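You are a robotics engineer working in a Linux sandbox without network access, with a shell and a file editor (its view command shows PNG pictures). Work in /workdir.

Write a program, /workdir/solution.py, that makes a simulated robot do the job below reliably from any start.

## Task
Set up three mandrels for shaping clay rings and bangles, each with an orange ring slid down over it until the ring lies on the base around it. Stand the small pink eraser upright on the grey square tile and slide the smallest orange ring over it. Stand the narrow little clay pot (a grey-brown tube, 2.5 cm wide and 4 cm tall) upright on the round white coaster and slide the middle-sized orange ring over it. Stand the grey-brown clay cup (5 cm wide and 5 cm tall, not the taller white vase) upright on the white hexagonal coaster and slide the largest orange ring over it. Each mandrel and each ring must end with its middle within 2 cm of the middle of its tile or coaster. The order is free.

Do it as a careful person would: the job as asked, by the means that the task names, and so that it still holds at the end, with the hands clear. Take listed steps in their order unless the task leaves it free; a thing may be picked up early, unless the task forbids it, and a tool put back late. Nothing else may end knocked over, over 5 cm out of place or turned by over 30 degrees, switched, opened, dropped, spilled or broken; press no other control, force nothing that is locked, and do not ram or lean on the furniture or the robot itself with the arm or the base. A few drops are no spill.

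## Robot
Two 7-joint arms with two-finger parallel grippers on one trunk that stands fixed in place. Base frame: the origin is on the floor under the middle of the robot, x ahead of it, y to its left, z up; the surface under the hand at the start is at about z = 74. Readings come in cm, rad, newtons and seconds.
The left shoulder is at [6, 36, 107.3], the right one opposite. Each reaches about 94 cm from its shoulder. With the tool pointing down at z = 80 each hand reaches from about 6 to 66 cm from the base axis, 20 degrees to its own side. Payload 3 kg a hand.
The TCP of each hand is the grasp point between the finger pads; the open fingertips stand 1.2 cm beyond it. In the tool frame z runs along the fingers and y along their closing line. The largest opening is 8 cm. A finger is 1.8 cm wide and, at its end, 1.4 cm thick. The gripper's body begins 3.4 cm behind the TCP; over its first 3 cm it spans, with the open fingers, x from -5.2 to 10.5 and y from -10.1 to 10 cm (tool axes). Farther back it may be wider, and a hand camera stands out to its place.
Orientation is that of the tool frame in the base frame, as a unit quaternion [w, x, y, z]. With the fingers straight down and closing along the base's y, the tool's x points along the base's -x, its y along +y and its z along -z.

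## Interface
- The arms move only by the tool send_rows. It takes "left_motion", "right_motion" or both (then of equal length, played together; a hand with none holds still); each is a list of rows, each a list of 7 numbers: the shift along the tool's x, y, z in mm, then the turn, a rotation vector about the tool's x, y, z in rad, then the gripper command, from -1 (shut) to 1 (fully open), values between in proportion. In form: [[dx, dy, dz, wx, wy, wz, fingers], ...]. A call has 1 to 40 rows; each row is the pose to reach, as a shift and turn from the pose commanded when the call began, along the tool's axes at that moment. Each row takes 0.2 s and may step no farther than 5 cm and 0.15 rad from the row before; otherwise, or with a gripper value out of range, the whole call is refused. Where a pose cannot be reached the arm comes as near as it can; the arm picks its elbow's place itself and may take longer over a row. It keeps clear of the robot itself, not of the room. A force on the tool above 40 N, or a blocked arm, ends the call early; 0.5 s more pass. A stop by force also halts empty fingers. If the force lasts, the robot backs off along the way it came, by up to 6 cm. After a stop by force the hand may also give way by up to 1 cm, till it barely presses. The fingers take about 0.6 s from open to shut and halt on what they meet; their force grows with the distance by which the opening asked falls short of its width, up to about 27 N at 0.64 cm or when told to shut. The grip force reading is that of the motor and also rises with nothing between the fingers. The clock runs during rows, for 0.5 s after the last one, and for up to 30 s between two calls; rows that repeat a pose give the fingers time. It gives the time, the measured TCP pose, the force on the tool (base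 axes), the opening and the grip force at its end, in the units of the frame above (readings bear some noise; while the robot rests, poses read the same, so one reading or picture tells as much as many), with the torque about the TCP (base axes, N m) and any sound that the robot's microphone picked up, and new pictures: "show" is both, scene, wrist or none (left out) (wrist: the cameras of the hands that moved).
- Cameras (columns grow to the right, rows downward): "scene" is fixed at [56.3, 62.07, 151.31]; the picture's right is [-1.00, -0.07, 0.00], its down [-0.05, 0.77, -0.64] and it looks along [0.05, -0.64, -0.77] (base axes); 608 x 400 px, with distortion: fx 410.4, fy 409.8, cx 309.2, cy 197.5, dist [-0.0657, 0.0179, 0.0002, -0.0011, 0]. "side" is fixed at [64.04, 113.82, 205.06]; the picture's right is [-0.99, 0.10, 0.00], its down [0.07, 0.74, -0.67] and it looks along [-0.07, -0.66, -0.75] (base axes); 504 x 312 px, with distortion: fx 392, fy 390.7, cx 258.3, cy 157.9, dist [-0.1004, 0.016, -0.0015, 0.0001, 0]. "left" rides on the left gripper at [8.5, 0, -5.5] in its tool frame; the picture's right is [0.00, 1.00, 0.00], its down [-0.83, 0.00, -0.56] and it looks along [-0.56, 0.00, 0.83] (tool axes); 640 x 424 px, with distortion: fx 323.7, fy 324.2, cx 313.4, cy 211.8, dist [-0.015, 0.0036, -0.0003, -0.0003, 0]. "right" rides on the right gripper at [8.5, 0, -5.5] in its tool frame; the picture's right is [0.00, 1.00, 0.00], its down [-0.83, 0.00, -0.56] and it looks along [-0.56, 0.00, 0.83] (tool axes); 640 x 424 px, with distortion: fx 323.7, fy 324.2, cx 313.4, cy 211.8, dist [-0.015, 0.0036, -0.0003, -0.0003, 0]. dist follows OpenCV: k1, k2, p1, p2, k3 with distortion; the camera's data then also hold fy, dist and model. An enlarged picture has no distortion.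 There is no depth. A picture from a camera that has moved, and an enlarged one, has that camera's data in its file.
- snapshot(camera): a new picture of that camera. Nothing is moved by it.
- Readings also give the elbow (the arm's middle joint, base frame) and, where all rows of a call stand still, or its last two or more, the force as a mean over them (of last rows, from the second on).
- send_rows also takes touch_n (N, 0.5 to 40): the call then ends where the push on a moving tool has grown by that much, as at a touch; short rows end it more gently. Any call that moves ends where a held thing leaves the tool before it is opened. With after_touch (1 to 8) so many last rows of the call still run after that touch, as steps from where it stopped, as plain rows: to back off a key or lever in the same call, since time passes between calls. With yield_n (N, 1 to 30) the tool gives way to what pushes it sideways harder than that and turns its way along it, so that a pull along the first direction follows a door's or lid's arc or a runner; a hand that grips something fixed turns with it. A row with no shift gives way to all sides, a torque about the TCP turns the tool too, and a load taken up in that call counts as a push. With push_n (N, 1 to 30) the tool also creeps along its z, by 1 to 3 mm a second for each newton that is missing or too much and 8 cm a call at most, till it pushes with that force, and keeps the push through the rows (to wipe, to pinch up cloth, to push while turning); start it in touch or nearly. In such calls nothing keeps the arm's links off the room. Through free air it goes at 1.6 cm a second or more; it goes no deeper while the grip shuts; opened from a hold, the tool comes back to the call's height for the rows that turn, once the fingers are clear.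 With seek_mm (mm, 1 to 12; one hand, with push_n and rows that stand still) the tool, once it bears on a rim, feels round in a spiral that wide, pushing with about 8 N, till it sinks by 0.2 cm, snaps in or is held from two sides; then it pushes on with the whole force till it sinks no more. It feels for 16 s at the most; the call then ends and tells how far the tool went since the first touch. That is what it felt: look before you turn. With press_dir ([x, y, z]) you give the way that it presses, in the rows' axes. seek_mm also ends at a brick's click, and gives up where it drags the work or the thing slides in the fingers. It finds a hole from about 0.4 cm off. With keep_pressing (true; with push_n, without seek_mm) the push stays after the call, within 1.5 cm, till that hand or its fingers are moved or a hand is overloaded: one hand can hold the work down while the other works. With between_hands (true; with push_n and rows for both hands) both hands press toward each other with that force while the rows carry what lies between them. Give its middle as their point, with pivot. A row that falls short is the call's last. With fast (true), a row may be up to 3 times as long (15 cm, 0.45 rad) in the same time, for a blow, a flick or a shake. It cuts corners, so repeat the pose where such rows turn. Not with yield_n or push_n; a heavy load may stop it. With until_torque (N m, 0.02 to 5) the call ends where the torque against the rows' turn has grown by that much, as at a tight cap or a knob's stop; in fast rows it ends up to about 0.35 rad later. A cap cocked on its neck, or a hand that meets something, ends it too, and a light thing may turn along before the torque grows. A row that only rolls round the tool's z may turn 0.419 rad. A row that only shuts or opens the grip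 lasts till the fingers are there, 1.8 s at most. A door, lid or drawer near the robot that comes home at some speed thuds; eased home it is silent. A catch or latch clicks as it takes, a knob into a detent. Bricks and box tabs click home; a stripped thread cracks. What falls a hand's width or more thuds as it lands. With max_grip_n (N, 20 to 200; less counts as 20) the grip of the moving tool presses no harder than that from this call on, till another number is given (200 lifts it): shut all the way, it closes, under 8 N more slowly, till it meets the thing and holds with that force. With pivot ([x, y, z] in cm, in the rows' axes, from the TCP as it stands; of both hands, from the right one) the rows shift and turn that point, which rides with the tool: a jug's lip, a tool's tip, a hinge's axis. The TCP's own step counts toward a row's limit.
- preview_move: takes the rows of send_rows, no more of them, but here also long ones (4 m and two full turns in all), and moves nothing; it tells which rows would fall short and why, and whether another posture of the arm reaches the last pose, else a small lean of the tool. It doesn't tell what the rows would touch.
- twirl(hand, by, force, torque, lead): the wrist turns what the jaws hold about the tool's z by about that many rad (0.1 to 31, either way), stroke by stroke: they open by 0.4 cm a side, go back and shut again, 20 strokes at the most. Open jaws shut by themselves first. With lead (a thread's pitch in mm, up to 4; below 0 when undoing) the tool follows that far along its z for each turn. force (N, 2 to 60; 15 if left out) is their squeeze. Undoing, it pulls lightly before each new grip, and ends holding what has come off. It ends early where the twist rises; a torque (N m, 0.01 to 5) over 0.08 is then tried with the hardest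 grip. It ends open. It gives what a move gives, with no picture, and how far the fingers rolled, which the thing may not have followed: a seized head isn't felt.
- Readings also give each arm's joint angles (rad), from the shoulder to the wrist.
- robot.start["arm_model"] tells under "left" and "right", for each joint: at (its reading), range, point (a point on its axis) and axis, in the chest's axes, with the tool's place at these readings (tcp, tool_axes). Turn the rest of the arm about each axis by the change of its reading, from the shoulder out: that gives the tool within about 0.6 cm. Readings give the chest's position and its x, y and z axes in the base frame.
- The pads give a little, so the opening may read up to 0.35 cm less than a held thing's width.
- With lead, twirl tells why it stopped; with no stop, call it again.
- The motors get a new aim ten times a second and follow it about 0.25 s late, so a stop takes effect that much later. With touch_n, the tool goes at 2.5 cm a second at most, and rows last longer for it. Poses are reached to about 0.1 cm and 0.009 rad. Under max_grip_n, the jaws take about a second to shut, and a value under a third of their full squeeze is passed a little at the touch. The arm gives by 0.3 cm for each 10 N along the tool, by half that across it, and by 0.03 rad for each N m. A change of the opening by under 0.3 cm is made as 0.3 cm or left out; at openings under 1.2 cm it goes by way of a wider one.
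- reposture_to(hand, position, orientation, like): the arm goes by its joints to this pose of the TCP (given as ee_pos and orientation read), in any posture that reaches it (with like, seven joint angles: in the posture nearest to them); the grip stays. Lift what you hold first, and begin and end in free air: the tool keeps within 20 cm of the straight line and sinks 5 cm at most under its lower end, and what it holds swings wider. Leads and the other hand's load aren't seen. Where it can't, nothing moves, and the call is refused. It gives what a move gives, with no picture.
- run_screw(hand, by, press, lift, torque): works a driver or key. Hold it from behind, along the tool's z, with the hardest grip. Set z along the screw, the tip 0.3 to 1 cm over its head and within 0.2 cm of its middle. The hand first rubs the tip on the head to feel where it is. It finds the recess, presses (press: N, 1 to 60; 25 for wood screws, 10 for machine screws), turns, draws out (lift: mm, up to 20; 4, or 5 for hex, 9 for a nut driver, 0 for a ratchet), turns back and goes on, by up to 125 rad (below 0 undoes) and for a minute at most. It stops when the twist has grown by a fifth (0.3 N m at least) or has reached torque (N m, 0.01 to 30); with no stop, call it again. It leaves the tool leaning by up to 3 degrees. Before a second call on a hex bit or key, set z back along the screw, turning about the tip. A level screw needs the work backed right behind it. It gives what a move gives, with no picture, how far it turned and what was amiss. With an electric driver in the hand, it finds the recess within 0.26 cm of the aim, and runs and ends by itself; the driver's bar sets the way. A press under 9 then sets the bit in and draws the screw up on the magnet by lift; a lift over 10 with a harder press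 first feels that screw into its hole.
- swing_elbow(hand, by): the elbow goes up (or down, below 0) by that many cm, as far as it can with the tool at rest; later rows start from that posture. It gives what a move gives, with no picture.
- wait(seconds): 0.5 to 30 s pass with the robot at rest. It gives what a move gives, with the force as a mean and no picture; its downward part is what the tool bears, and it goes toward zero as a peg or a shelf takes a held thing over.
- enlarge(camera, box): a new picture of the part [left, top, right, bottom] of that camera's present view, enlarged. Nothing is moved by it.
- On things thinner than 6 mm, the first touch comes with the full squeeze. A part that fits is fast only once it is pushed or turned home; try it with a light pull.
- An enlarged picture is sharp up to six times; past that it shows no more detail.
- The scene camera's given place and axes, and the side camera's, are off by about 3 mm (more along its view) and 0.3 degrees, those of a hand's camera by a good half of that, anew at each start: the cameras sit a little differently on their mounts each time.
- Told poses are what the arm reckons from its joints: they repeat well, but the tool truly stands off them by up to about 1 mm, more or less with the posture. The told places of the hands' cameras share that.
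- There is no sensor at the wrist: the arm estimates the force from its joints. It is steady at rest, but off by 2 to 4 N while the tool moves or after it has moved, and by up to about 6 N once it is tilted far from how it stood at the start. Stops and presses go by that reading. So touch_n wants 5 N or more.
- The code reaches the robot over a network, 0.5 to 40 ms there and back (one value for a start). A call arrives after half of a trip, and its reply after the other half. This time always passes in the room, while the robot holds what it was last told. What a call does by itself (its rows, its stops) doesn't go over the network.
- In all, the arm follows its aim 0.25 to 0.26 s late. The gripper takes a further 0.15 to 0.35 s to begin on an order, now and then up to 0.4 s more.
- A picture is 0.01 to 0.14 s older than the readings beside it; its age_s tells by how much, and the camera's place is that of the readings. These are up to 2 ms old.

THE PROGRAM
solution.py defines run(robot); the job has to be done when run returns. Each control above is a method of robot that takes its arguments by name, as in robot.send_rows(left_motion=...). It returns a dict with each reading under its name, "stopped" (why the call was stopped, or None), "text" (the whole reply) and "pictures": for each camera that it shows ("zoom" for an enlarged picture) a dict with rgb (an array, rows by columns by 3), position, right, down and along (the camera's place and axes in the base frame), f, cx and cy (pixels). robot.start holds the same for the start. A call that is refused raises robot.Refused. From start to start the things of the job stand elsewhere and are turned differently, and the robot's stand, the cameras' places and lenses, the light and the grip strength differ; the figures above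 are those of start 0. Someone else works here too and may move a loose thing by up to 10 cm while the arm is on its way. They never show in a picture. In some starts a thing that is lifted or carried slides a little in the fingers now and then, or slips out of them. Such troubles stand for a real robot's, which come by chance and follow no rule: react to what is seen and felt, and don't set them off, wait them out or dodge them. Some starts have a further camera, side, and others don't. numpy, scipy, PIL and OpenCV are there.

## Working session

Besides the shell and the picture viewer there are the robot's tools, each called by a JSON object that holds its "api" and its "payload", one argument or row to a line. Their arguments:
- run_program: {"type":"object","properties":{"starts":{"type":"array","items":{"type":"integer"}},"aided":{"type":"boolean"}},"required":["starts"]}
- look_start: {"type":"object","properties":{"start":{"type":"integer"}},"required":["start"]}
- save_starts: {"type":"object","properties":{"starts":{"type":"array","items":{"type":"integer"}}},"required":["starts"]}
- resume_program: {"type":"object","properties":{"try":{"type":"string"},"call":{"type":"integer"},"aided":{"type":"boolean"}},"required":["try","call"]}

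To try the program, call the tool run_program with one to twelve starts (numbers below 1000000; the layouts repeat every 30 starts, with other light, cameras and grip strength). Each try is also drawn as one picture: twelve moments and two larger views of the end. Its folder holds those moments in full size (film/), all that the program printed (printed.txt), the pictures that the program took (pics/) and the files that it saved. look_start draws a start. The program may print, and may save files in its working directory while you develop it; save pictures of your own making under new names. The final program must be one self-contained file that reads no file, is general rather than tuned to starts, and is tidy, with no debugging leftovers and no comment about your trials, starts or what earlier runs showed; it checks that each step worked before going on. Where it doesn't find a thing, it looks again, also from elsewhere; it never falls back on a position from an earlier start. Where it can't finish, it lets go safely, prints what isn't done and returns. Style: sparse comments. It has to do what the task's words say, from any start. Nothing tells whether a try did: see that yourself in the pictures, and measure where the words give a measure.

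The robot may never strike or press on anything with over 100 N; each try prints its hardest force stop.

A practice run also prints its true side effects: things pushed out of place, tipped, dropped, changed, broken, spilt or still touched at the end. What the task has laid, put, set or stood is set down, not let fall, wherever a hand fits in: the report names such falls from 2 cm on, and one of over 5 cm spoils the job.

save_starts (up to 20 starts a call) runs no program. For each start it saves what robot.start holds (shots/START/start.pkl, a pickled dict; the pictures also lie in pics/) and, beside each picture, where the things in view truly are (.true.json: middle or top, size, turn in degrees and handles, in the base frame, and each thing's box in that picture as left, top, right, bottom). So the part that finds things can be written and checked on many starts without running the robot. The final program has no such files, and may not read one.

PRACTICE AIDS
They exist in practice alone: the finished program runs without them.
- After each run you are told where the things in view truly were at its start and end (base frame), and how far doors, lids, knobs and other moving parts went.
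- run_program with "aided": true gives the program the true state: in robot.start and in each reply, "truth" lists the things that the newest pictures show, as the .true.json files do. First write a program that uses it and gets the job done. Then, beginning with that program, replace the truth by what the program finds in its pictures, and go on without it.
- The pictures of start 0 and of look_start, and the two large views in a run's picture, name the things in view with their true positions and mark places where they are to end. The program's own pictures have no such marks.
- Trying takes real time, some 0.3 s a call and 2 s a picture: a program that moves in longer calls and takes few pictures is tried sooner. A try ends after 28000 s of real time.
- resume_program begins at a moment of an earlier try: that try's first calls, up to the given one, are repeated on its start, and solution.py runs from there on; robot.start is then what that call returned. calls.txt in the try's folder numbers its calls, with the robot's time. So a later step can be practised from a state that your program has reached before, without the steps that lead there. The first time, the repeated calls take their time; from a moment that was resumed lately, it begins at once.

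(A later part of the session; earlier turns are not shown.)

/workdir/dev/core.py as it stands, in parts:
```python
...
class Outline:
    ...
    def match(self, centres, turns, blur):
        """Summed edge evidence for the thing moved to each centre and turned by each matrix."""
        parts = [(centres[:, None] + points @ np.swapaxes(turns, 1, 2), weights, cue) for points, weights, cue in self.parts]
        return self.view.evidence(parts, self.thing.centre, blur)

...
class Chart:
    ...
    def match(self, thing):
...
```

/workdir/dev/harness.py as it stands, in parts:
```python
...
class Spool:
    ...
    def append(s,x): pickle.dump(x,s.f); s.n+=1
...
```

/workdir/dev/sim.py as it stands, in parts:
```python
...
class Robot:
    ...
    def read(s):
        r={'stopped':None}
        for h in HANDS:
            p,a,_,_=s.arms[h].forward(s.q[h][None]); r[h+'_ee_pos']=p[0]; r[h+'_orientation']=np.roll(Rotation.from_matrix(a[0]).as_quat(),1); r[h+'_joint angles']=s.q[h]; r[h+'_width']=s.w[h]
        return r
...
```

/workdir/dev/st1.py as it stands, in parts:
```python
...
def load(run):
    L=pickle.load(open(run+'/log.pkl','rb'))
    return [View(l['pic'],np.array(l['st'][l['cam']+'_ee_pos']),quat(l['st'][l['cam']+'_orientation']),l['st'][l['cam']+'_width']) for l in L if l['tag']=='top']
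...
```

{"api": "run_program", "payload": {
  "starts": [1000,1001,1002,1003,1004,1005,1006,1007,1008,1009,1010,1011]
}}

```text
start 1000: the program ran to its end; ended at 266 s after 187 calls; force stops 0; side effects: none; picture: runs/037_start1000/film.png
truly, at the start (base frame, cm): pink eraser middle [49.3, -13.7, 75.2], turned 180.0 degrees; damp clay tile middle [57.1, -15.8, 74.3], turned 101.0 degrees; small shaping ring middle [66.0, 10.0, 75.0], turned -90.0 degrees; tall clay pot middle [42.9, 10.2, 76.1], turned -154.0 degrees; round clay coaster middle [53.0, 0.5, 74.3], turned -90.0 degrees; medium shaping ring middle [65.3, 16.0, 75.0], turned 8.0 degrees; damp clay cup middle [33.9, -32.0, 76.5], turned 50.0 degrees; hexagonal clay coaster middle [64.5, 0.6, 74.3], turned -157.0 degrees; large shaping ring middle [65.2, 24.5, 75.0], turned 31.0 degrees; near side flap middle [53.9, -22.6, 87.1], turned to 78.0 degrees (shut -90.0, open 78.0); front end flap middle [41.8, -34.1, 89.2], turned to 22.0 degrees (shut -90.0, open 22.0); back end flap middle [69.2, -31.0, 88.3], turned to 48.0 degrees (shut -90.0, open 48.0); far side flap middle [55.8, -40.7, 89.4], turned to 26.0 degrees (shut -90.0, open 26.0); ball stylus middle [52.1, 24.2, 74.5], turned -61.0 degrees; sandpaper middle [52.8, 16.9, 74.5], its own corners [[47.7, 22.5, 74.8], [49.0, 7.2, 74.0], [60.7, 12.8, 74.2], [55.3, 26.6, 75.5]], 100% lying open; packing paper middle [63.7, -34.2, 81.2], its own corners [[63.0, -28.4, 74.4], [61.1, -37.9, 74.4], [61.1, -38.0, 85.9], [63.5, -28.2, 86.8]], 11% lying open
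truly, at the end (base frame, cm): pink eraser middle [57.1, -14.5, 75.9], turned 169.0 degrees; damp clay tile middle [57.1, -15.8, 74.3], turned 101.0 degrees; small shaping ring middle [57.2, -14.7, 75.7], turned 149.0 degrees; tall clay pot middle [53.1, 0.6, 76.7], turned 177.0 degrees; round clay coaster middle [53.0, 0.5, 74.3], turned -90.0 degrees; medium shaping ring middle [53.1, 0.5, 75.7], turned -63.0 degrees; damp clay cup middle [64.3, 0.7, 77.2], turned 11.0 degrees; hexagonal clay coaster middle [64.5, 0.6, 74.3], turned -157.0 degrees; large shaping ring middle [64.4, 0.7, 75.7], turned 18.0 degrees; far side flap middle [55.8, -40.7, 89.4], turned to 26.0 degrees (shut -90.0, open 26.0); front end flap middle [41.8, -34.1, 89.2], turned to 22.0 degrees (shut -90.0, open 22.0); ink pad middle [58.4, 55.5, 74.7], turned -90.0 degrees; rubber stamp middle [55.5, 44.5, 77.7], turned -80.0 degrees; pink sponge middle [45.0, 43.5, 75.6]; ink pad lid middle [65.7, 55.5, 74.5], turned to 180.0 degrees (shut 0.0, open 180.0); clay pack middle [47.8, -33.4, 77.4], turned -85.0 degrees
truly, parts that move: near side flap turns from -90 (shut) to 78 (open) degrees: 78 at the start, 78 to 78 on the way, 78 at the end; front end flap turns from -90 (shut) to 22 (open) degrees: 22 at the start, 22 to 22 on the way, 22 at the end; back end flap turns from -90 (shut) to 48 (open) degrees: 48 at the start, 48 to 48 on the way, 48 at the end; far side flap turns from -90 (shut) to 26 (open) degrees: 26 at the start, 26 to 26 on the way, 26 at the end; ink pad lid turns from 0 (shut) to 180 (open) degrees: 180 at the start, 180 to 180 on the way, 180 at the end

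start 1001: the program ran to its end; ended at 323 s after 216 calls; force stops 0; side effects: none; picture: runs/037_start1001/film.png
truly, at the start (base frame, cm): pink eraser middle [59.2, -19.8, 75.2], turned 146.0 degrees; damp clay tile middle [67.1, -15.7, 74.3], turned -3.0 degrees; small shaping ring middle [65.1, 7.1, 75.0], turned 163.0 degrees; tall clay pot middle [41.1, 7.0, 76.1], turned 137.0 degrees; round clay coaster middle [54.4, 0.7, 74.3], turned -3.0 degrees; medium shaping ring middle [63.8, 18.9, 75.0], turned -79.0 degrees; damp clay cup middle [31.0, -11.0, 76.6], turned -90.0 degrees; hexagonal clay coaster middle [63.0, 0.0, 74.3], turned -90.0 degrees; large shaping ring middle [64.0, 27.0, 75.0], turned -90.0 degrees; near side flap middle [53.9, -22.6, 87.1], turned to 78.0 degrees (shut -90.0, open 78.0); front end flap middle [41.8, -34.1, 89.2], turned to 22.0 degrees (shut -90.0, open 22.0); back end flap middle [69.2, -31.1, 88.3], turned to 48.0 degrees (shut -90.0, open 48.0); ball stylus middle [52.1, 24.2, 74.5], turned -61.0 degrees; clay crumb middle [51.6, -9.7, 74.3], turned -50.0 degrees; far side flap middle [55.8, -40.7, 89.4], turned to 26.0 degrees (shut -90.0, open 26.0); clay crumb middle [51.7, -8.8, 74.2], turned -90.0 degrees
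truly, at the end (base frame, cm): pink eraser middle [66.3, -14.8, 75.9], turned -125.0 degrees; damp clay tile middle [67.1, -15.7, 74.3], turned -3.0 degrees; small shaping ring middle [66.4, -14.7, 75.7], turned 143.0 degrees; tall clay pot middle [54.5, 0.8, 76.7], turned 116.0 degrees; round clay coaster middle [54.4, 0.7, 74.3], turned -3.0 degrees; medium shaping ring middle [54.5, 0.7, 75.7], turned -159.0 degrees; damp clay cup middle [62.8, 0.0, 77.2], turned -40.0 degrees; hexagonal clay coaster middle [63.0, 0.0, 74.3], turned -90.0 degrees; large shaping ring middle [62.8, -0.1, 75.7], turned -111.0 degrees; art brush middle [64.0, 65.6, 86.6], turned -72.0 degrees; art brush middle [65.0, 66.3, 86.6], turned -40.0 degrees; art brush middle [64.8, 69.0, 86.4], turned 5.0 degrees; art brush middle [65.5, 67.9, 86.6], turned 8.0 degrees; far side flap middle [55.8, -40.7, 89.4], turned to 26.0 degrees (shut -90.0, open 26.0); brush jar middle [63.3, 67.6, 81.5], turned -90.0 degrees; wooden modelling spatula middle [46.5, 63.3, 74.2], turned 0.0 degrees
truly, parts that move: near side flap turns from -90 (shut) to 78 (open) degrees: 78 at the start, 78 to 78 on the way, 78 at the end; front end flap turns from -90 (shut) to 22 (open) degrees: 22 at the start, 22 to 22 on the way, 22 at the end; back end flap turns from -90 (shut) to 48 (open) degrees: 48 at the start, 48 to 48 on the way, 48 at the end; far side flap turns from -90 (shut) to 26 (open) degrees: 26 at the start, 26 to 26 on the way, 26 at the end

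start 1002: the program ran to its end; ended at 407 s after 255 calls; force stops 0; side effects: none; picture: runs/037_start1002/film.png
truly, at the start (base frame, cm): pink eraser middle [31.1, -29.1, 75.2], turned 36.0 degrees; damp clay tile middle [58.5, -17.7, 74.3], turned 127.0 degrees; small shaping ring middle [61.0, 10.0, 75.0], turned -90.0 degrees; tall clay pot middle [32.2, 9.0, 76.1], turned -90.0 degrees; round clay coaster middle [48.0, 0.5, 74.3], turned -90.0 degrees; medium shaping ring middle [61.0, 18.0, 75.0], turned -90.0 degrees; damp clay cup middle [26.0, -11.0, 76.6], turned -90.0 degrees; hexagonal clay coaster middle [45.3, -16.8, 74.3], turned 76.0 degrees; large shaping ring middle [60.5, 25.9, 75.0], turned 168.0 degrees; near side flap middle [48.9, -22.6, 87.1], turned to 78.0 degrees (shut -90.0, open 78.0); front end flap middle [36.8, -34.1, 89.2], turned to 22.0 degrees (shut -90.0, open 22.0); far side flap middle [50.8, -40.7, 89.4], turned to 26.0 degrees (shut -90.0, open 26.0); back end flap middle [64.2, -31.1, 88.3], turned to 48.0 degrees (shut -90.0, open 48.0); packing paper middle [58.7, -34.2, 81.2], its own corners [[58.0, -28.4, 74.4], [56.1, -37.9, 74.4], [56.1, -38.0, 85.9], [58.5, -28.2, 86.8]], 11% lying open; cardboard box middle [49.9, -32.7, 80.2], turned -84.0 degrees; clay pack middle [51.1, -32.5, 77.4], turned -83.0 degrees
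truly, at the end (base frame, cm): pink eraser middle [58.5, -16.4, 75.9], turned 15.0 degrees; damp clay tile middle [58.6, -17.7, 74.3], turned 127.0 degrees; small shaping ring middle [58.5, -16.7, 75.7], turned -40.0 degrees; tall clay pot middle [47.9, 0.6, 76.7], turned -171.0 degrees; round clay coaster middle [48.0, 0.5, 74.3], turned -90.0 degrees; medium shaping ring middle [47.9, 0.6, 75.7], turned -160.0 degrees; damp clay cup middle [45.3, -16.5, 77.2], turned -50.0 degrees; hexagonal clay coaster middle [45.3, -16.8, 74.3], turned 76.0 degrees; large shaping ring middle [45.3, -16.7, 75.7], turned 137.0 degrees; art brush middle [59.0, 65.6, 86.6], turned -72.0 degrees; art brush middle [60.0, 66.3, 86.6], turned -40.0 degrees; art brush middle [60.5, 67.9, 86.6], turned 8.0 degrees; art brush middle [59.8, 69.0, 86.4], turned 5.0 degrees; far side flap middle [50.8, -40.7, 89.4], turned to 26.0 degrees (shut -90.0, open 26.0); brush jar middle [58.3, 67.6, 81.5], turned -90.0 degrees; wooden modelling spatula middle [41.5, 63.3, 74.2], turned 0.0 degrees
truly, parts that move: near side flap turns from -90 (shut) to 78 (open) degrees: 78 at the start, 78 to 78 on the way, 78 at the end; front end flap turns from -90 (shut) to 22 (open) degrees: 22 at the start, 22 to 22 on the way, 22 at the end; far side flap turns from -90 (shut) to 26 (open) degrees: 26 at the start, 26 to 26 on the way, 26 at the end; back end flap turns from -90 (shut) to 48 (open) degrees: 48 at the start, 48 to 48 on the way, 48 at the end

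start 1003: the program ran to its end; ended at 420 s after 279 calls; force stops 0; side effects: none; picture: runs/037_start1003/film.png
truly, at the start (base frame, cm): pink eraser middle [36.1, -33.4, 75.2], turned 16.0 degrees; damp clay tile middle [60.5, -16.0, 74.3], turned 80.0 degrees; small shaping ring middle [61.1, 4.0, 75.0], turned -155.0 degrees; tall clay pot middle [44.3, 6.7, 76.1], turned 173.0 degrees; round clay coaster middle [53.0, 0.5, 74.3], turned -90.0 degrees; medium shaping ring middle [67.3, 6.5, 75.0], turned 94.0 degrees; damp clay cup middle [48.8, -16.3, 76.5], turned -100.0 degrees; hexagonal clay coaster middle [66.7, -3.9, 74.3], turned 99.0 degrees; large shaping ring middle [64.7, 19.4, 75.0], turned -76.0 degrees; near side flap middle [53.9, -22.6, 87.1], turned to 78.0 degrees (shut -90.0, open 78.0); front end flap middle [41.8, -34.1, 89.2], turned to 22.0 degrees (shut -90.0, open 22.0); back end flap middle [69.2, -31.1, 88.3], turned to 48.0 degrees (shut -90.0, open 48.0); far side flap middle [55.8, -40.7, 89.4], turned to 26.0 degrees (shut -90.0, open 26.0); sandpaper middle [52.8, 16.9, 74.5], its own corners [[47.7, 22.5, 74.8], [49.0, 7.2, 74.0], [60.7, 12.7, 74.2], [55.3, 26.6, 75.5]], 100% lying open; ball stylus middle [52.1, 24.2, 74.5], turned -61.0 degrees; packing paper middle [63.7, -34.2, 81.2], its own corners [[63.0, -28.4, 74.4], [61.1, -37.9, 74.4], [61.1, -38.0, 85.9], [63.5, -28.2, 86.8]], 11% lying open
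truly, at the end (base frame, cm): pink eraser middle [60.4, -14.9, 75.9], turned -54.0 degrees; damp clay tile middle [60.5, -16.0, 74.3], turned 80.0 degrees; small shaping ring middle [60.5, -14.9, 75.7], turned -129.0 degrees; tall clay pot middle [53.0, 0.5, 76.7], turned 163.0 degrees; round clay coaster middle [53.0, 0.5, 74.3], turned -90.0 degrees; medium shaping ring middle [53.0, 0.4, 75.7], turned 65.0 degrees; damp clay cup middle [66.7, -3.6, 77.2], turned -21.0 degrees; hexagonal clay coaster middle [66.7, -3.9, 74.3], turned 99.0 degrees; large shaping ring middle [66.8, -3.7, 75.7], turned -9.0 degrees; art brush middle [64.0, 65.6, 86.6], turned -72.0 degrees; art brush middle [65.0, 66.3, 86.6], turned -40.0 degrees; art brush middle [64.8, 69.0, 86.4], turned 5.0 degrees; art brush middle [65.5, 67.9, 86.6], turned 8.0 degrees; far side flap middle [55.8, -40.7, 89.4], turned to 26.0 degrees (shut -90.0, open 26.0); brush jar middle [63.3, 67.6, 81.5], turned -90.0 degrees; wooden modelling spatula middle [46.5, 63.3, 74.2], turned 0.0 degrees
truly, parts that move: near side flap turns from -90 (shut) to 78 (open) degrees: 78 at the start, 78 to 78 on the way, 78 at the end; front end flap turns from -90 (shut) to 22 (open) degrees: 22 at the start, 22 to 22 on the way, 22 at the end; back end flap turns from -90 (shut) to 48 (open) degrees: 48 at the start, 48 to 48 on the way, 48 at the end; far side flap turns from -90 (shut) to 26 (open) degrees: 26 at the start, 26 to 26 on the way, 26 at the end
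Trying again: the hand was stopped on its way.
Trying again: the hand was stopped on its way.
Trying again: the hand was stopped on its way.
Trying again: the hand was stopped on its way.
Trying again: the hand was stopped on its way.

start 1004: the program ran to its end; ended at 251 s after 180 calls; force stops 0; side effects: none; picture: runs/037_start1004/film.png
truly, at the start (base frame, cm): pink eraser middle [44.5, -17.9, 75.2], turned -90.0 degrees; damp clay tile middle [57.5, -9.0, 74.3], turned -90.0 degrees; small shaping ring middle [66.0, 10.0, 75.0], turned -90.0 degrees; tall clay pot middle [37.2, 9.0, 76.1], turned -90.0 degrees; round clay coaster middle [53.0, 0.5, 74.3], turned -90.0 degrees; medium shaping ring middle [66.0, 18.0, 75.0], turned -90.0 degrees; damp clay cup middle [31.0, -11.0, 76.6], turned -90.0 degrees; hexagonal clay coaster middle [63.0, 0.0, 74.3], turned -90.0 degrees; large shaping ring middle [64.0, 27.0, 75.0], turned -90.0 degrees; near side flap middle [53.9, -22.6, 87.1], turned to 78.0 degrees (shut -90.0, open 78.0); back end flap middle [69.2, -31.0, 88.3], turned to 48.0 degrees (shut -90.0, open 48.0); far side flap middle [55.8, -40.7, 89.4], turned to 26.0 degrees (shut -90.0, open 26.0); packing paper middle [63.7, -34.2, 81.2], its own corners [[63.0, -28.4, 74.4], [61.1, -37.9, 74.4], [61.1, -38.0, 85.9], [63.5, -28.2, 86.8]], 11% lying open; front end flap middle [41.8, -34.1, 89.2], turned to 22.0 degrees (shut -90.0, open 22.0); cardboard box middle [54.9, -32.7, 80.2], turned -84.0 degrees; clay pack middle [56.1, -32.5, 77.4], turned -83.0 degrees
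truly, at the end (base frame, cm): pink eraser middle [57.4, -8.9, 75.9], turned -41.0 degrees; damp clay tile middle [57.5, -9.0, 74.3], turned -90.0 degrees; small shaping ring middle [57.5, -9.0, 75.7], turned -146.0 degrees; tall clay pot middle [53.1, 0.4, 76.7], turned -100.0 degrees; round clay coaster middle [53.0, 0.5, 74.3], turned -90.0 degrees; medium shaping ring middle [53.1, 0.3, 75.7], turned -124.0 degrees; damp clay cup middle [62.8, 0.0, 77.2], turned -70.0 degrees; hexagonal clay coaster middle [63.0, 0.0, 74.3], turned -90.0 degrees; large shaping ring middle [62.7, 0.0, 75.7], turned -150.0 degrees; art brush middle [64.0, 65.7, 86.6], turned -72.0 degrees; far side flap middle [55.8, -40.7, 89.4], turned to 26.0 degrees (shut -90.0, open 26.0); brush jar middle [63.3, 67.6, 81.5], turned -90.0 degrees; wooden modelling spatula middle [46.5, 63.3, 74.2], turned 0.0 degrees; clay roller middle [35.5, 63.0, 76.5], turned -90.0 degrees; water bowl middle [47.5, 73.5, 76.8], turned -90.0 degrees; front end flap middle [41.8, -34.1, 89.2], turned to 22.0 degrees (shut -90.0, open 22.0)
truly, parts that move: near side flap turns from -90 (shut) to 78 (open) degrees: 78 at the start, 78 to 78 on the way, 78 at the end; back end flap turns from -90 (shut) to 48 (open) degrees: 48 at the start, 48 to 48 on the way, 48 at the end; far side flap turns from -90 (shut) to 26 (open) degrees: 26 at the start, 26 to 26 on the way, 26 at the end; front end flap turns from -90 (shut) to 22 (open) degrees: 22 at the start, 22 to 22 on the way, 22 at the end

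start 1005: the program ran to its end; ended at 267 s after 184 calls; force stops 0; side effects: none; picture: runs/037_start1005/film.png
truly, at the start (base frame, cm): pink eraser middle [64.0, -16.2, 75.2], turned 180.0 degrees; damp clay tile middle [56.4, -15.7, 74.3], turned 25.0 degrees; small shaping ring middle [62.9, 13.4, 75.0], turned 96.0 degrees; tall clay pot middle [40.8, 10.3, 76.1], turned -90.0 degrees; round clay coaster middle [53.0, 0.5, 74.3], turned -90.0 degrees; medium shaping ring middle [67.7, 19.4, 75.0], turned -5.0 degrees; damp clay cup middle [27.9, -29.0, 76.5], turned -133.0 degrees; hexagonal clay coaster middle [63.2, -3.1, 74.3], turned 51.0 degrees; large shaping ring middle [64.0, 27.0, 75.0], turned -90.0 degrees; back end flap middle [69.2, -31.1, 88.3], turned to 48.0 degrees (shut -90.0, open 48.0); near side flap middle [53.9, -22.6, 87.1], turned to 78.0 degrees (shut -90.0, open 78.0); clay chiminea middle [36.5, 18.5, 79.2], turned -106.0 degrees; ball stylus middle [52.1, 24.2, 74.5], turned -61.0 degrees; far side flap middle [55.8, -40.7, 89.4], turned to 26.0 degrees (shut -90.0, open 26.0); sandpaper middle [52.8, 16.9, 74.5], its own corners [[47.7, 22.5, 74.8], [49.0, 7.2, 74.0], [60.7, 12.7, 74.2], [55.3, 26.6, 75.5]], 100% lying open; steel modelling tool middle [45.6, 13.1, 74.3], turned 91.0 degrees
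truly, at the end (base frame, cm): pink eraser middle [56.3, -14.5, 75.9], turned 170.0 degrees; damp clay tile middle [56.4, -15.7, 74.3], turned 25.0 degrees; small shaping ring middle [56.4, -14.7, 75.7], turned 97.0 degrees; tall clay pot middle [53.0, 0.4, 76.7], turned -109.0 degrees; round clay coaster middle [53.0, 0.5, 74.3], turned -90.0 degrees; medium shaping ring middle [53.0, 0.5, 75.7], turned -25.0 degrees; damp clay cup middle [63.1, -3.1, 77.2], turned -33.0 degrees; hexagonal clay coaster middle [63.2, -3.1, 74.3], turned 51.0 degrees; large shaping ring middle [63.2, -3.2, 75.7], turned -111.0 degrees; art brush middle [64.0, 65.6, 86.6], turned -72.0 degrees; art brush middle [65.0, 66.3, 86.6], turned -40.0 degrees; art brush middle [64.8, 69.0, 86.4], turned 5.0 degrees; art brush middle [65.5, 67.9, 86.6], turned 8.0 degrees; far side flap middle [55.8, -40.7, 89.4], turned to 26.0 degrees (shut -90.0, open 26.0); brush jar middle [63.3, 67.6, 81.5], turned -90.0 degrees; wooden modelling spatula middle [46.5, 63.3, 74.2], turned 0.0 degrees
truly, parts that move: back end flap turns from -90 (shut) to 48 (open) degrees: 48 at the start, 48 to 48 on the way, 48 at the end; near side flap turns from -90 (shut) to 78 (open) degrees: 78 at the start, 78 to 78 on the way, 78 at the end; far side flap turns from -90 (shut) to 26 (open) degrees: 26 at the start, 26 to 26 on the way, 26 at the end; front end flap turns from -90 (shut) to 22 (open) degrees: 22 at the start, 22 to 22 on the way, 22 at the end

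start 1006: the program ran to its end; ended at 300 s after 200 calls; force stops 0; side effects: none; picture: runs/037_start1006/film.png
truly, at the start (base frame, cm): pink eraser middle [45.9, -6.1, 75.2], turned 86.0 degrees; damp clay tile middle [49.0, -16.9, 74.3], turned 94.0 degrees; small shaping ring middle [59.4, 5.1, 75.0], turned 164.0 degrees; tall clay pot middle [37.8, 12.3, 76.1], turned -165.0 degrees; round clay coaster middle [48.0, 0.5, 74.3], turned -90.0 degrees; medium shaping ring middle [59.4, 18.9, 75.0], turned 155.0 degrees; damp clay cup middle [30.0, -10.8, 76.5], turned -97.0 degrees; hexagonal clay coaster middle [59.2, -6.3, 74.3], turned 114.0 degrees; large shaping ring middle [59.0, 27.0, 75.0], turned -90.0 degrees; near side flap middle [48.9, -22.6, 87.1], turned to 78.0 degrees (shut -90.0, open 78.0); back end flap middle [64.2, -31.1, 88.3], turned to 48.0 degrees (shut -90.0, open 48.0); far side flap middle [50.8, -40.7, 89.4], turned to 26.0 degrees (shut -90.0, open 26.0); packing paper middle [58.7, -34.2, 81.2], its own corners [[58.0, -28.4, 74.4], [56.1, -37.9, 74.4], [56.1, -38.0, 85.9], [58.5, -28.2, 86.8]], 11% lying open; front end flap middle [36.8, -34.1, 89.2], turned to 22.0 degrees (shut -90.0, open 22.0); cardboard box middle [49.9, -32.7, 80.2], turned -84.0 degrees; clay pack middle [51.1, -32.5, 77.4], turned -83.0 degrees
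truly, at the end (base frame, cm): pink eraser middle [48.9, -15.5, 75.9], turned 96.0 degrees; damp clay tile middle [49.0, -16.9, 74.3], turned 94.0 degrees; small shaping ring middle [49.0, -15.8, 75.7], turned 144.0 degrees; tall clay pot middle [48.0, 0.6, 76.7], turned 54.0 degrees; round clay coaster middle [48.0, 0.5, 74.3], turned -90.0 degrees; medium shaping ring middle [48.0, 0.5, 75.7], turned 76.0 degrees; damp clay cup middle [59.3, -6.4, 77.2], turned -57.0 degrees; hexagonal clay coaster middle [59.2, -6.3, 74.3], turned 114.0 degrees; large shaping ring middle [59.4, -6.3, 75.7], turned -100.0 degrees; art brush middle [59.0, 65.6, 86.6], turned -72.0 degrees; art brush middle [60.0, 66.3, 86.6], turned -40.0 degrees; art brush middle [60.5, 67.9, 86.6], turned 8.0 degrees; art brush middle [59.8, 69.0, 86.4], turned 5.0 degrees; far side flap middle [50.8, -40.7, 89.4], turned to 26.0 degrees (shut -90.0, open 26.0); brush jar middle [58.3, 67.6, 81.5], turned -90.0 degrees; wooden modelling spatula middle [41.5, 63.3, 74.2], turned 0.0 degrees
truly, parts that move: near side flap turns from -90 (shut) to 78 (open) degrees: 78 at the start, 78 to 78 on the way, 78 at the end; back end flap turns from -90 (shut) to 48 (open) degrees: 48 at the start, 48 to 48 on the way, 48 at the end; far side flap turns from -90 (shut) to 26 (open) degrees: 26 at the start, 26 to 26 on the way, 26 at the end; front end flap turns from -90 (shut) to 22 (open) degrees: 22 at the start, 22 to 22 on the way, 22 at the end

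start 1007: the program ran to its end; ended at 273 s after 189 calls; force stops 0; side effects: none; picture: runs/037_start1007/film.png
truly, at the start (base frame, cm): pink eraser middle [55.1, -20.2, 75.2], turned 57.0 degrees; damp clay tile middle [66.4, -15.8, 74.3], turned 146.0 degrees; small shaping ring middle [68.0, 9.7, 75.0], turned 20.0 degrees; tall clay pot middle [48.9, 9.9, 76.1], turned -6.0 degrees; round clay coaster middle [58.0, 0.5, 74.3], turned -90.0 degrees; medium shaping ring middle [69.3, 18.1, 75.0], turned -130.0 degrees; damp clay cup middle [40.0, -30.9, 76.5], turned 157.0 degrees; hexagonal clay coaster middle [68.3, 2.2, 74.3], turned -3.0 degrees; large shaping ring middle [69.0, 27.0, 75.0], turned -90.0 degrees; near side flap middle [58.9, -22.6, 87.1], turned to 78.0 degrees (shut -90.0, open 78.0); front end flap middle [46.8, -34.1, 89.2], turned to 22.0 degrees (shut -90.0, open 22.0); yellow slip cup middle [43.5, -22.1, 75.6], turned -90.0 degrees; clay crumb middle [56.6, -9.7, 74.3], turned -50.0 degrees; clay crumb middle [56.7, -8.8, 74.2], turned -90.0 degrees; green clay shaper middle [41.1, -15.8, 74.5], turned -4.0 degrees; cardboard box middle [59.9, -32.7, 80.2], turned -84.0 degrees
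truly, at the end (base frame, cm): pink eraser middle [66.6, -14.4, 75.9], turned 77.0 degrees; damp clay tile middle [66.7, -15.8, 74.3], turned 146.0 degrees; small shaping ring middle [66.6, -14.7, 75.7], turned -100.0 degrees; tall clay pot middle [58.0, 0.5, 76.7], turned -36.0 degrees; round clay coaster middle [58.0, 0.5, 74.3], turned -90.0 degrees; medium shaping ring middle [57.9, 0.5, 75.7], turned -170.0 degrees; damp clay cup middle [68.5, 2.1, 77.2], turned 118.0 degrees; hexagonal clay coaster middle [68.3, 2.2, 74.3], turned -3.0 degrees; large shaping ring middle [68.5, 2.1, 75.7], turned -130.0 degrees; art brush middle [69.0, 65.7, 86.6], turned -72.0 degrees; art brush middle [70.0, 66.3, 86.6], turned -40.0 degrees; art brush middle [69.8, 69.0, 86.4], turned 5.0 degrees; art brush middle [70.5, 68.0, 86.6], turned 8.0 degrees; far side flap middle [60.8, -40.7, 89.4], turned to 26.0 degrees (shut -90.0, open 26.0); clay roller middle [40.5, 63.0, 76.5], turned -90.0 degrees; front end flap middle [46.8, -34.1, 89.2], turned to 22.0 degrees (shut -90.0, open 22.0)
truly, parts that move: near side flap turns from -90 (shut) to 78 (open) degrees: 78 at the start, 78 to 78 on the way, 78 at the end; front end flap turns from -90 (shut) to 22 (open) degrees: 22 at the start, 22 to 22 on the way, 22 at the end; far side flap turns from -90 (shut) to 26 (open) degrees: 26 at the start, 26 to 26 on the way, 26 at the end; back end flap turns from -90 (shut) to 48 (open) degrees: 48 at the start, 48 to 48 on the way, 48 at the end

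start 1008: the program ran to its end; ended at 291 s after 202 calls; force stops 0; side effects: none; picture: runs/037_start1008/film.png
truly, at the start (base frame, cm): pink eraser middle [59.0, -11.6, 75.2], turned 129.0 degrees; damp clay tile middle [57.5, -4.0, 74.3], turned -90.0 degrees; small shaping ring middle [64.3, 14.5, 75.0], turned 42.0 degrees; tall clay pot middle [28.3, 25.4, 76.1], turned 104.0 degrees; round clay coaster middle [53.0, 5.5, 74.3], turned -90.0 degrees; medium shaping ring middle [66.0, 23.0, 75.0], turned -90.0 degrees; damp clay cup middle [31.0, -6.0, 76.6], turned -90.0 degrees; hexagonal clay coaster middle [66.4, 4.6, 74.3], turned -3.0 degrees; large shaping ring middle [64.0, 32.0, 75.0], turned -90.0 degrees; near side flap middle [53.9, -17.6, 87.1], turned to 78.0 degrees (shut -90.0, open 78.0); clay crumb middle [51.6, -4.7, 74.3], turned -50.0 degrees; clay crumb middle [51.7, -3.8, 74.2], turned -90.0 degrees; steel pottery rib middle [42.5, 1.1, 74.1], turned -90.0 degrees; front end flap middle [41.8, -29.1, 89.2], turned to 22.0 degrees (shut -90.0, open 22.0); clay coil middle [40.8, 4.0, 74.5], turned -132.0 degrees; clay chiminea middle [36.5, 23.5, 79.2], turned -106.0 degrees
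truly, at the end (base frame, cm): pink eraser middle [57.6, -3.8, 75.9], turned 120.0 degrees; damp clay tile middle [57.5, -4.0, 74.3], turned -90.0 degrees; small shaping ring middle [57.7, -4.0, 75.7], turned 22.0 degrees; tall clay pot middle [53.2, 5.5, 76.7], turned 24.0 degrees; round clay coaster middle [53.0, 5.5, 74.3], turned -90.0 degrees; medium shaping ring middle [53.1, 5.4, 75.7], turned -130.0 degrees; damp clay cup middle [66.4, 4.6, 77.2], turned -19.0 degrees; hexagonal clay coaster middle [66.4, 4.6, 74.3], turned -3.0 degrees; large shaping ring middle [66.4, 4.6, 75.7], turned -110.0 degrees; art brush middle [64.0, 70.6, 86.6], turned -72.0 degrees; art brush middle [65.0, 71.3, 86.6], turned -40.0 degrees; art brush middle [64.8, 74.0, 86.4], turned 5.0 degrees; far side flap middle [55.8, -35.7, 89.4], turned to 26.0 degrees (shut -90.0, open 26.0); brush jar middle [63.3, 72.6, 81.5], turned -90.0 degrees; clay roller middle [35.5, 68.0, 76.5], turned -90.0 degrees; rubber stamp middle [55.5, 49.5, 77.7], turned -80.0 degrees
truly, parts that move: near side flap turns from -90 (shut) to 78 (open) degrees: 78 at the start, 78 to 78 on the way, 78 at the end; front end flap turns from -90 (shut) to 22 (open) degrees: 22 at the start, 22 to 22 on the way, 22 at the end; far side flap turns from -90 (shut) to 26 (open) degrees: 26 at the start, 26 to 26 on the way, 26 at the end; back end flap turns from -90 (shut) to 48 (open) degrees: 48 at the start, 48 to 48 on the way, 48 at the end

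start 1009: the program ran to its end; ended at 256 s after 180 calls; force stops 0; side effects: none; picture: runs/037_start1009/film.png
truly, at the start (base frame, cm): pink eraser middle [51.0, -13.0, 75.2], turned -168.0 degrees; damp clay tile middle [63.9, -12.0, 74.3], turned 39.0 degrees; small shaping ring middle [70.7, 11.2, 75.0], turned -69.0 degrees; tall clay pot middle [48.1, 13.6, 76.1], turned 121.0 degrees; round clay coaster middle [58.0, 0.5, 74.3], turned -90.0 degrees; medium shaping ring middle [69.5, 18.4, 75.0], turned -118.0 degrees; damp clay cup middle [38.2, -35.1, 76.5], turned 109.0 degrees; hexagonal clay coaster middle [70.4, 0.0, 74.3], turned -171.0 degrees; large shaping ring middle [69.0, 27.0, 75.0], turned -90.0 degrees; near side flap middle [58.9, -22.6, 87.1], turned to 78.0 degrees (shut -90.0, open 78.0); front end flap middle [46.8, -34.1, 89.2], turned to 22.0 degrees (shut -90.0, open 22.0); far side flap middle [60.8, -40.7, 89.4], turned to 26.0 degrees (shut -90.0, open 26.0); yellow slip cup middle [43.5, -22.1, 75.6], turned -90.0 degrees; clay pack middle [52.8, -33.4, 77.4], turned -85.0 degrees; cardboard box middle [59.9, -32.7, 80.2], turned -84.0 degrees; round sponge middle [37.1, -19.7, 76.6]
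truly, at the end (base frame, cm): pink eraser middle [63.9, -11.9, 75.9], turned -158.0 degrees; damp clay tile middle [63.9, -12.0, 74.3], turned 39.0 degrees; small shaping ring middle [64.0, -12.2, 75.7], turned -110.0 degrees; tall clay pot middle [58.0, 0.5, 76.7], turned 81.0 degrees; round clay coaster middle [58.0, 0.5, 74.3], turned -90.0 degrees; medium shaping ring middle [57.9, 0.5, 75.7], turned 172.0 degrees; damp clay cup middle [70.4, -0.1, 77.2], turned 89.0 degrees; hexagonal clay coaster middle [70.4, 0.0, 74.3], turned -171.0 degrees; large shaping ring middle [70.4, -0.1, 75.7], turned -100.0 degrees; art brush middle [69.0, 65.7, 86.6], turned -72.0 degrees; art brush middle [70.0, 66.3, 86.6], turned -40.0 degrees; art brush middle [69.8, 69.0, 86.4], turned 5.0 degrees; art brush middle [70.5, 68.0, 86.6], turned 8.0 degrees; far side flap middle [60.8, -40.7, 89.4], turned to 26.0 degrees (shut -90.0, open 26.0); clay roller middle [40.5, 63.0, 76.5], turned -90.0 degrees; front end flap middle [46.8, -34.1, 89.2], turned to 22.0 degrees (shut -90.0, open 22.0)
truly, parts that move: near side flap turns from -90 (shut) to 78 (open) degrees: 78 at the start, 78 to 78 on the way, 78 at the end; front end flap turns from -90 (shut) to 22 (open) degrees: 22 at the start, 22 to 22 on the way, 22 at the end; far side flap turns from -90 (shut) to 26 (open) degrees: 26 at the start, 26 to 26 on the way, 26 at the end; back end flap turns from -90 (shut) to 48 (open) degrees: 48 at the start, 48 to 48 on the way, 48 at the end

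start 1010: the program ran to its end; ended at 287 s after 196 calls; force stops 0; side effects: none; picture: runs/037_start1010/film.png
truly, at the start (base frame, cm): pink eraser middle [31.0, -2.7, 75.2], turned 154.0 degrees; damp clay tile middle [66.9, -9.2, 74.3], turned 136.0 degrees; small shaping ring middle [71.0, 15.0, 75.0], turned -90.0 degrees; tall clay pot middle [45.8, 11.8, 76.1], turned -176.0 degrees; round clay coaster middle [61.3, 2.3, 74.3], turned -23.0 degrees; medium shaping ring middle [69.2, 24.4, 75.0], turned -103.0 degrees; damp clay cup middle [36.0, -6.0, 76.6], turned -90.0 degrees; hexagonal clay coaster middle [71.7, 6.3, 74.3], turned 105.0 degrees; large shaping ring middle [69.0, 32.0, 75.0], turned -90.0 degrees; near side flap middle [58.9, -17.6, 87.1], turned to 78.0 degrees (shut -90.0, open 78.0); back end flap middle [74.2, -26.1, 88.3], turned to 48.0 degrees (shut -90.0, open 48.0); packing paper middle [68.7, -29.2, 81.2], its own corners [[68.0, -23.4, 74.4], [66.1, -32.9, 74.4], [66.1, -33.0, 85.9], [68.5, -23.2, 86.8]], 11% lying open; far side flap middle [60.8, -35.7, 89.4], turned to 26.0 degrees (shut -90.0, open 26.0); cardboard box middle [59.9, -27.7, 80.2], turned -84.0 degrees; clay pack middle [61.1, -27.5, 77.4], turned -83.0 degrees; clay crumb middle [56.6, -4.7, 74.3], turned -50.0 degrees
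truly, at the end (base frame, cm): pink eraser middle [66.9, -9.0, 75.9], turned -176.0 degrees; damp clay tile middle [67.0, -9.2, 74.3], turned 136.0 degrees; small shaping ring middle [67.1, -9.1, 75.7], turned -150.0 degrees; tall clay pot middle [61.4, 2.3, 76.7], turned 164.0 degrees; round clay coaster middle [61.3, 2.3, 74.3], turned -23.0 degrees; medium shaping ring middle [61.3, 2.4, 75.7], turned 177.0 degrees; damp clay cup middle [71.8, 6.3, 77.2], turned -40.0 degrees; hexagonal clay coaster middle [71.7, 6.3, 74.3], turned 105.0 degrees; large shaping ring middle [71.9, 6.3, 75.7], turned -100.0 degrees; art brush middle [69.0, 70.6, 86.6], turned -72.0 degrees; art brush middle [70.0, 71.2, 86.6], turned -40.0 degrees; art brush middle [70.5, 72.9, 86.6], turned 8.0 degrees; art brush middle [69.8, 74.0, 86.4], turned 5.0 degrees; clay roller middle [40.5, 68.0, 76.5], turned -90.0 degrees; care card middle [51.5, 59.0, 74.0], its own corners [[44.9, 55.6, 74.0], [57.6, 54.8, 74.0], [58.1, 62.3, 74.0], [45.4, 63.2, 74.0]], 100% lying open; far side flap middle [60.8, -35.7, 89.4], turned to 26.0 degrees (shut -90.0, open 26.0)
truly, parts that move: near side flap turns from -90 (shut) to 78 (open) degrees: 78 at the start, 78 to 78 on the way, 78 at the end; back end flap turns from -90 (shut) to 48 (open) degrees: 48 at the start, 48 to 48 on the way, 48 at the end; far side flap turns from -90 (shut) to 26 (open) degrees: 26 at the start, 26 to 26 on the way, 26 at the end; front end flap turns from -90 (shut) to 22 (open) degrees: 22 at the start, 22 to 22 on the way, 22 at the end
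Trying again: the pink eraser is not where it was.

start 1011: the program ran to its end; ended at 308 s after 211 calls; force stops 0; side effects: none; picture: runs/037_start1011/film.png
truly, at the start (base frame, cm): pink eraser middle [35.6, -34.1, 75.2], turned -32.0 degrees; damp clay tile middle [61.4, -12.2, 74.3], turned -163.0 degrees; small shaping ring middle [66.0, 10.0, 75.0], turned -90.0 degrees; tall clay pot middle [40.8, 9.3, 76.1], turned -76.0 degrees; round clay coaster middle [53.3, -2.2, 74.3], turned 179.0 degrees; medium shaping ring middle [66.7, 16.3, 75.0], turned 28.0 degrees; damp clay cup middle [31.0, -11.0, 76.6], turned -90.0 degrees; hexagonal clay coaster middle [66.0, -0.7, 74.3], turned -127.0 degrees; large shaping ring middle [64.0, 27.0, 75.0], turned -90.0 degrees; near side flap middle [53.9, -22.6, 87.1], turned to 78.0 degrees (shut -90.0, open 78.0); front end flap middle [41.8, -34.1, 89.2], turned to 22.0 degrees (shut -90.0, open 22.0); far side flap middle [55.8, -40.7, 89.4], turned to 26.0 degrees (shut -90.0, open 26.0); cardboard box middle [54.9, -32.7, 80.2], turned -84.0 degrees; back end flap middle [69.2, -31.1, 88.3], turned to 48.0 degrees (shut -90.0, open 48.0); clay pack middle [47.8, -33.5, 77.4], turned -85.0 degrees; clay pack middle [56.1, -32.5, 77.4], turned -83.0 degrees
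truly, at the end (base frame, cm): pink eraser middle [61.5, -12.2, 75.9], turned 169.0 degrees; damp clay tile middle [61.5, -12.2, 74.3], turned -163.0 degrees; small shaping ring middle [61.4, -12.4, 75.7], turned 96.0 degrees; tall clay pot middle [53.4, -2.3, 76.7], turned -16.0 degrees; round clay coaster middle [53.3, -2.2, 74.3], turned 179.0 degrees; medium shaping ring middle [53.4, -2.3, 75.7], turned -1.0 degrees; damp clay cup middle [65.9, -0.8, 77.2], turned -20.0 degrees; hexagonal clay coaster middle [66.0, -0.7, 74.3], turned -127.0 degrees; large shaping ring middle [65.9, -0.9, 75.7], turned -100.0 degrees; art brush middle [64.0, 65.6, 86.6], turned -72.0 degrees; art brush middle [65.0, 66.3, 86.6], turned -40.0 degrees; art brush middle [64.8, 69.0, 86.4], turned 5.0 degrees; art brush middle [65.5, 67.9, 86.6], turned 8.0 degrees; far side flap middle [55.8, -40.7, 89.4], turned to 26.0 degrees (shut -90.0, open 26.0); brush jar middle [63.3, 67.6, 81.5], turned -90.0 degrees; wooden modelling spatula middle [46.5, 63.3, 74.2], turned 0.0 degrees
truly, parts that move: near side flap turns from -90 (shut) to 78 (open) degrees: 78 at the start, 78 to 78 on the way, 78 at the end; front end flap turns from -90 (shut) to 22 (open) degrees: 22 at the start, 22 to 22 on the way, 22 at the end; far side flap turns from -90 (shut) to 26 (open) degrees: 26 at the start, 26 to 26 on the way, 26 at the end; back end flap turns from -90 (shut) to 48 (open) degrees: 48 at the start, 48 to 48 on the way, 48 at the end
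Trying again: the pink eraser is not where it was.
```

```bash
cd /workdir && ls runs/037_start1003 runs/037_start1003/pics | head -30; cat runs/037_start1003/printed.txt; grep -n -i "stop\|block" runs/037_start1003/calls.txt | cut -c1-400 | head -20; sed -n 36,60p runs/037_start1003/calls.txt | cut -c1-260
```

```text
runs/037_start1003:
calls.txt
film
film.png
pics
printed.txt
solution.py

runs/037_start1003/pics:
000_left.json
000_left.png
000_right.json
000_right.png
000_scene.json
000_scene.png
000_side.json
000_side.png
003_left.json
003_left.png
004_right.json
004_right.png
006_left.json
006_left.png
007_right.json
007_right.png
010_left.json
010_left.png
011_right.json
011_right.png
013_left.json
Trying again: the hand was stopped on its way.
Trying again: the hand was stopped on its way.
Trying again: the hand was stopped on its way.
Trying again: the hand was stopped on its way.
Trying again: the hand was stopped on its way.
36 31.3 s send_rows
37 33.8 s send_rows
38 35.5 s send_rows
39 67.5 s send_rows
40 69.4 s send_rows
41 70.9 s reposture_to
42 72.8 s send_rows
43 74.5 s send_rows
44 76.2 s send_rows
45 76.2 s snapshot
46 78.6 s send_rows
47 78.6 s snapshot
48 82.3 s send_rows
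49 83.4 s send_rows
50 83.4 s snapshot
51 84.8 s send_rows
52 87.3 s send_rows
53 89.3 s send_rows
54 90.5 s reposture_to
55 92.4 s send_rows
56 94.3 s send_rows
57 95.7 s reposture_to
58 97.4 s send_rows
59 97.4 s snapshot
60 100.8 s send_rows
```

View /workdir/runs/037_start1003/film.png

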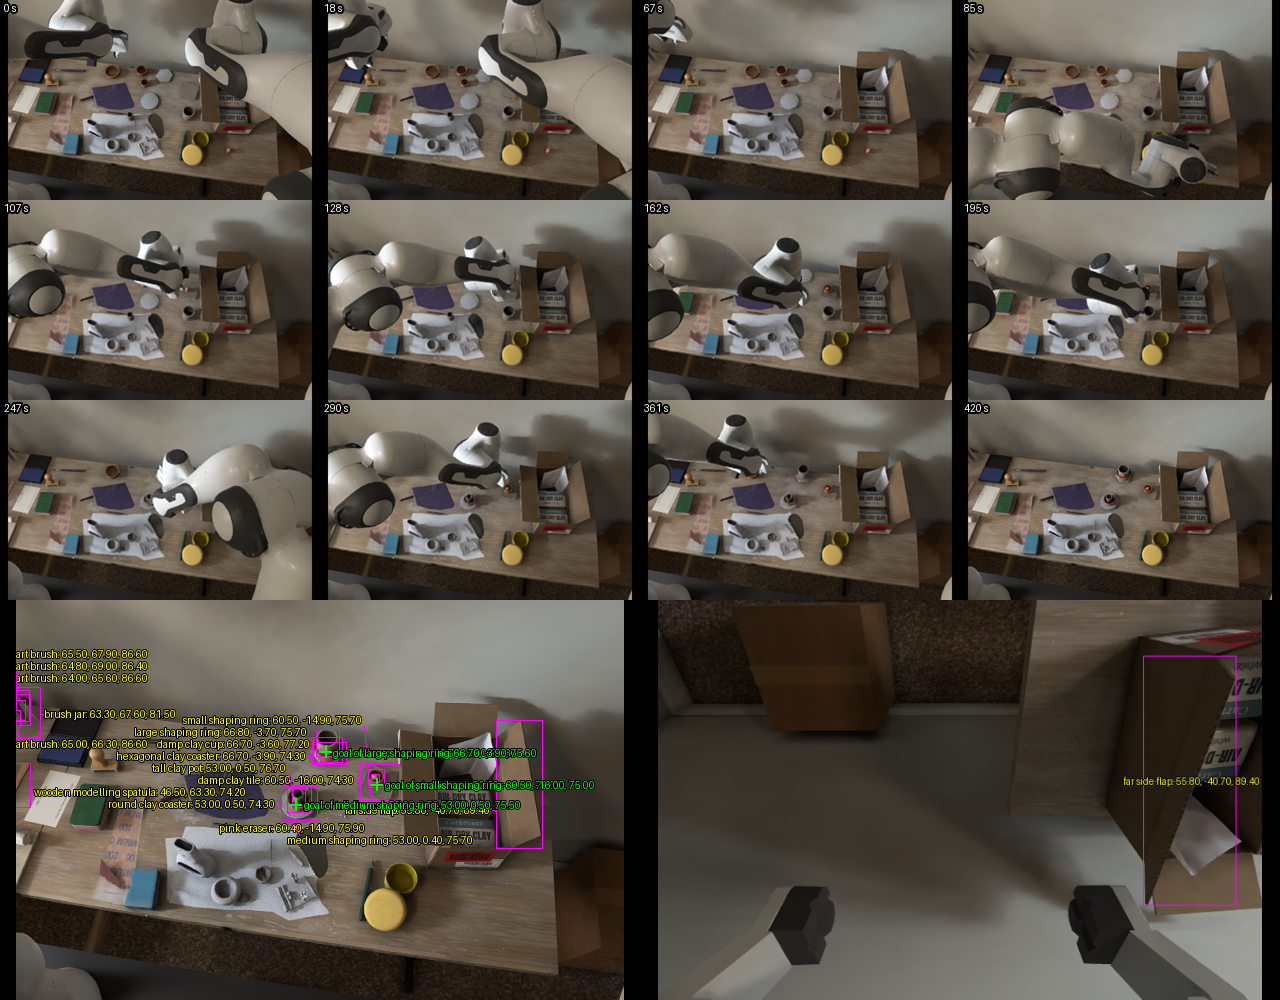

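```bash
cd /workdir && python3 - <<'EOF'
import json,glob,re
import numpy as np
L=open('runs/037_start1003/calls.txt').read().splitlines()
print(L[0]); 
pics={}
for f in sorted(glob.glob('runs/037_start1003/pics/*.json')):
    n=int(f.split('/')[-1][:3]); d=json.load(open(f)); pics[n]=(f.split('_')[-1][:-5],np.round(d['position'],1).tolist(),np.round(d['along'],2).tolist())
out=[]
for l in L:
    m=re.match(r'(\d+) ([\d.]+) s (\w+)',l)
    if not m: print(l); continue
    n=int(m[1])
    if n<150: continue
    if n in pics: out.append(f'\n{n} {m[2]} snap {pics[n]}\n')
    else: out.append(f'{n}:{m[2]}{m[3][0]} ')
print(''.join(out))
EOF
```

```text
1 1.4 s send_rows
150:225.8s 
151 227.3 snap ('left', [46.4, 5.9, 89.6], [0.43, -0.36, -0.83])
152:229.0s 153:230.8s 154:232.2r 155:234.3s 
156 236.1 snap ('left', [48.9, -3.0, 85.6], [-0.0, -0.9, -0.44])
157:237.6s 
158 239.1 snap ('left', [48.7, -3.0, 82.3], [-0.0, -0.9, -0.44])
159:239.2s 160:241.8s 
161 241.8 snap ('left', [48.7, -6.0, 78.5], [0.0, -0.9, -0.43])
162:244.3s 163:246.3s 164:246.3s 165:247.3s 166:250.0s 
167 250.8 snap ('left', [53.4, -2.7, 90.4], [0.28, -0.49, -0.83])
168:252.8s 
169 254.1 snap ('left', [53.8, 0.0, 93.3], [0.1, -0.19, -0.98])
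170:254.1s 171:255.7s 
172 255.7 snap ('left', [51.6, -9.2, 98.3], [-0.0, -0.21, -0.98])
173:258.3s 174:259.6r 175:260.7s 176:260.7s 177:265.0s 178:267.5s 179:269.2s 180:270.7s 181:272.9s 182:274.9s 183:276.4r 184:278.3s 185:280.0s 
186 280.1 snap ('right', [48.5, -2.8, 90.5], [0.36, -0.43, -0.83])
187:282.7s 
188 282.7 snap ('right', [48.6, -2.9, 86.5], [0.36, -0.43, -0.83])
189:285.1s 190:286.8s 
191 286.8 snap ('right', [48.6, -2.9, 83.4], [0.36, -0.43, -0.83])
192:287.8s 193:290.1s 194:290.9s 195:293.1s 196:294.8s 197:296.3s 
198 296.3 snap ('right', [56.0, -2.4, 95.4], [0.48, -0.28, -0.83])
199:297.8s 
200 297.8 snap ('right', [55.1, 2.8, 90.4], [0.49, -0.29, -0.82])
201:299.4s 202:300.6s 203:300.6s 204:307.5s 
205 309.4 snap ('right', [52.4, -8.6, 98.2], [0.19, -0.11, -0.98])
206:311.1s 207:312.8s 208:314.3s 209:317.1s 210:318.8s 211:320.6s 212:322.3s 213:322.3s 214:324.9s 215:324.9s 
216 328.1 snap ('left', [53.9, -1.2, 90.5], [0.43, -0.36, -0.82])
217:329.7s 
218 329.7 snap ('left', [53.9, -1.4, 86.7], [0.43, -0.36, -0.83])
219:330.7s 220:333.0s 
221 334.5 snap ('left', [53.8, -1.3, 83.5], [0.43, -0.36, -0.83])
222:334.5s 223:337.3s 224:337.3s 225:338.3s 226:340.0s 227:340.1s 228:341.3s 
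229 343.0 snap ('left', [62.1, -0.6, 93.2], [-0.1, -0.18, -0.98])
230:343.0s 
231 346.1 snap ('left', [62.2, 4.4, 93.2], [-0.11, -0.19, -0.98])
232:348.3s 233:350.0s 
234 351.7 snap ('left', [62.2, -5.6, 98.2], [-0.1, -0.18, -0.98])
235:353.7s 236:355.7s 237:357.2s 238:358.7s 239:358.7s 240:361.3s 241:361.3s 242:363.7s 243:365.2s 244:365.2s 
245 366.2 snap ('right', [61.6, -11.3, 93.4], [-0.01, 0.18, -0.98])
246:368.9s 247:370.4s 
248 371.9 snap ('right', [61.7, -11.3, 89.5], [0.0, 0.18, -0.98])
249:372.0s 250:374.5s 
251 374.6 snap ('right', [61.7, -11.3, 86.5], [0.0, 0.18, -0.98])
252:375.6s 253:380.3s 254:380.3s 
255 381.5 snap ('right', [71.2, -7.8, 91.5], [-0.18, 0.15, -0.97])
256:383.9s 
257 383.9 snap ('right', [71.3, -7.6, 87.8], [-0.18, 0.15, -0.97])
258:386.1s 259:388.1s 
260 389.8 snap ('right', [71.5, -7.7, 86.5], [-0.19, 0.15, -0.97])
261:391.5s 262:393.1r 263:394.6s 
264 396.6 snap ('right', [71.3, -7.8, 91.2], [-0.18, 0.16, -0.97])
265:398.4s 266:400.1s 267:400.1s 268:402.8s 269:404.1s 270:404.1s 271:406.8s 272:408.3s 
273 409.5 snap ('left', [56.8, 22.2, 88.6], [0.53, -0.2, -0.83])
274:411.0s 275:411.0s 
276 413.9 snap ('left', [56.7, 22.1, 84.7], [0.53, -0.19, -0.83])
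277:415.9s 278:417.8s 
279 419.6 snap ('left', [56.7, 22.3, 81.6], [0.53, -0.2, -0.83])
```

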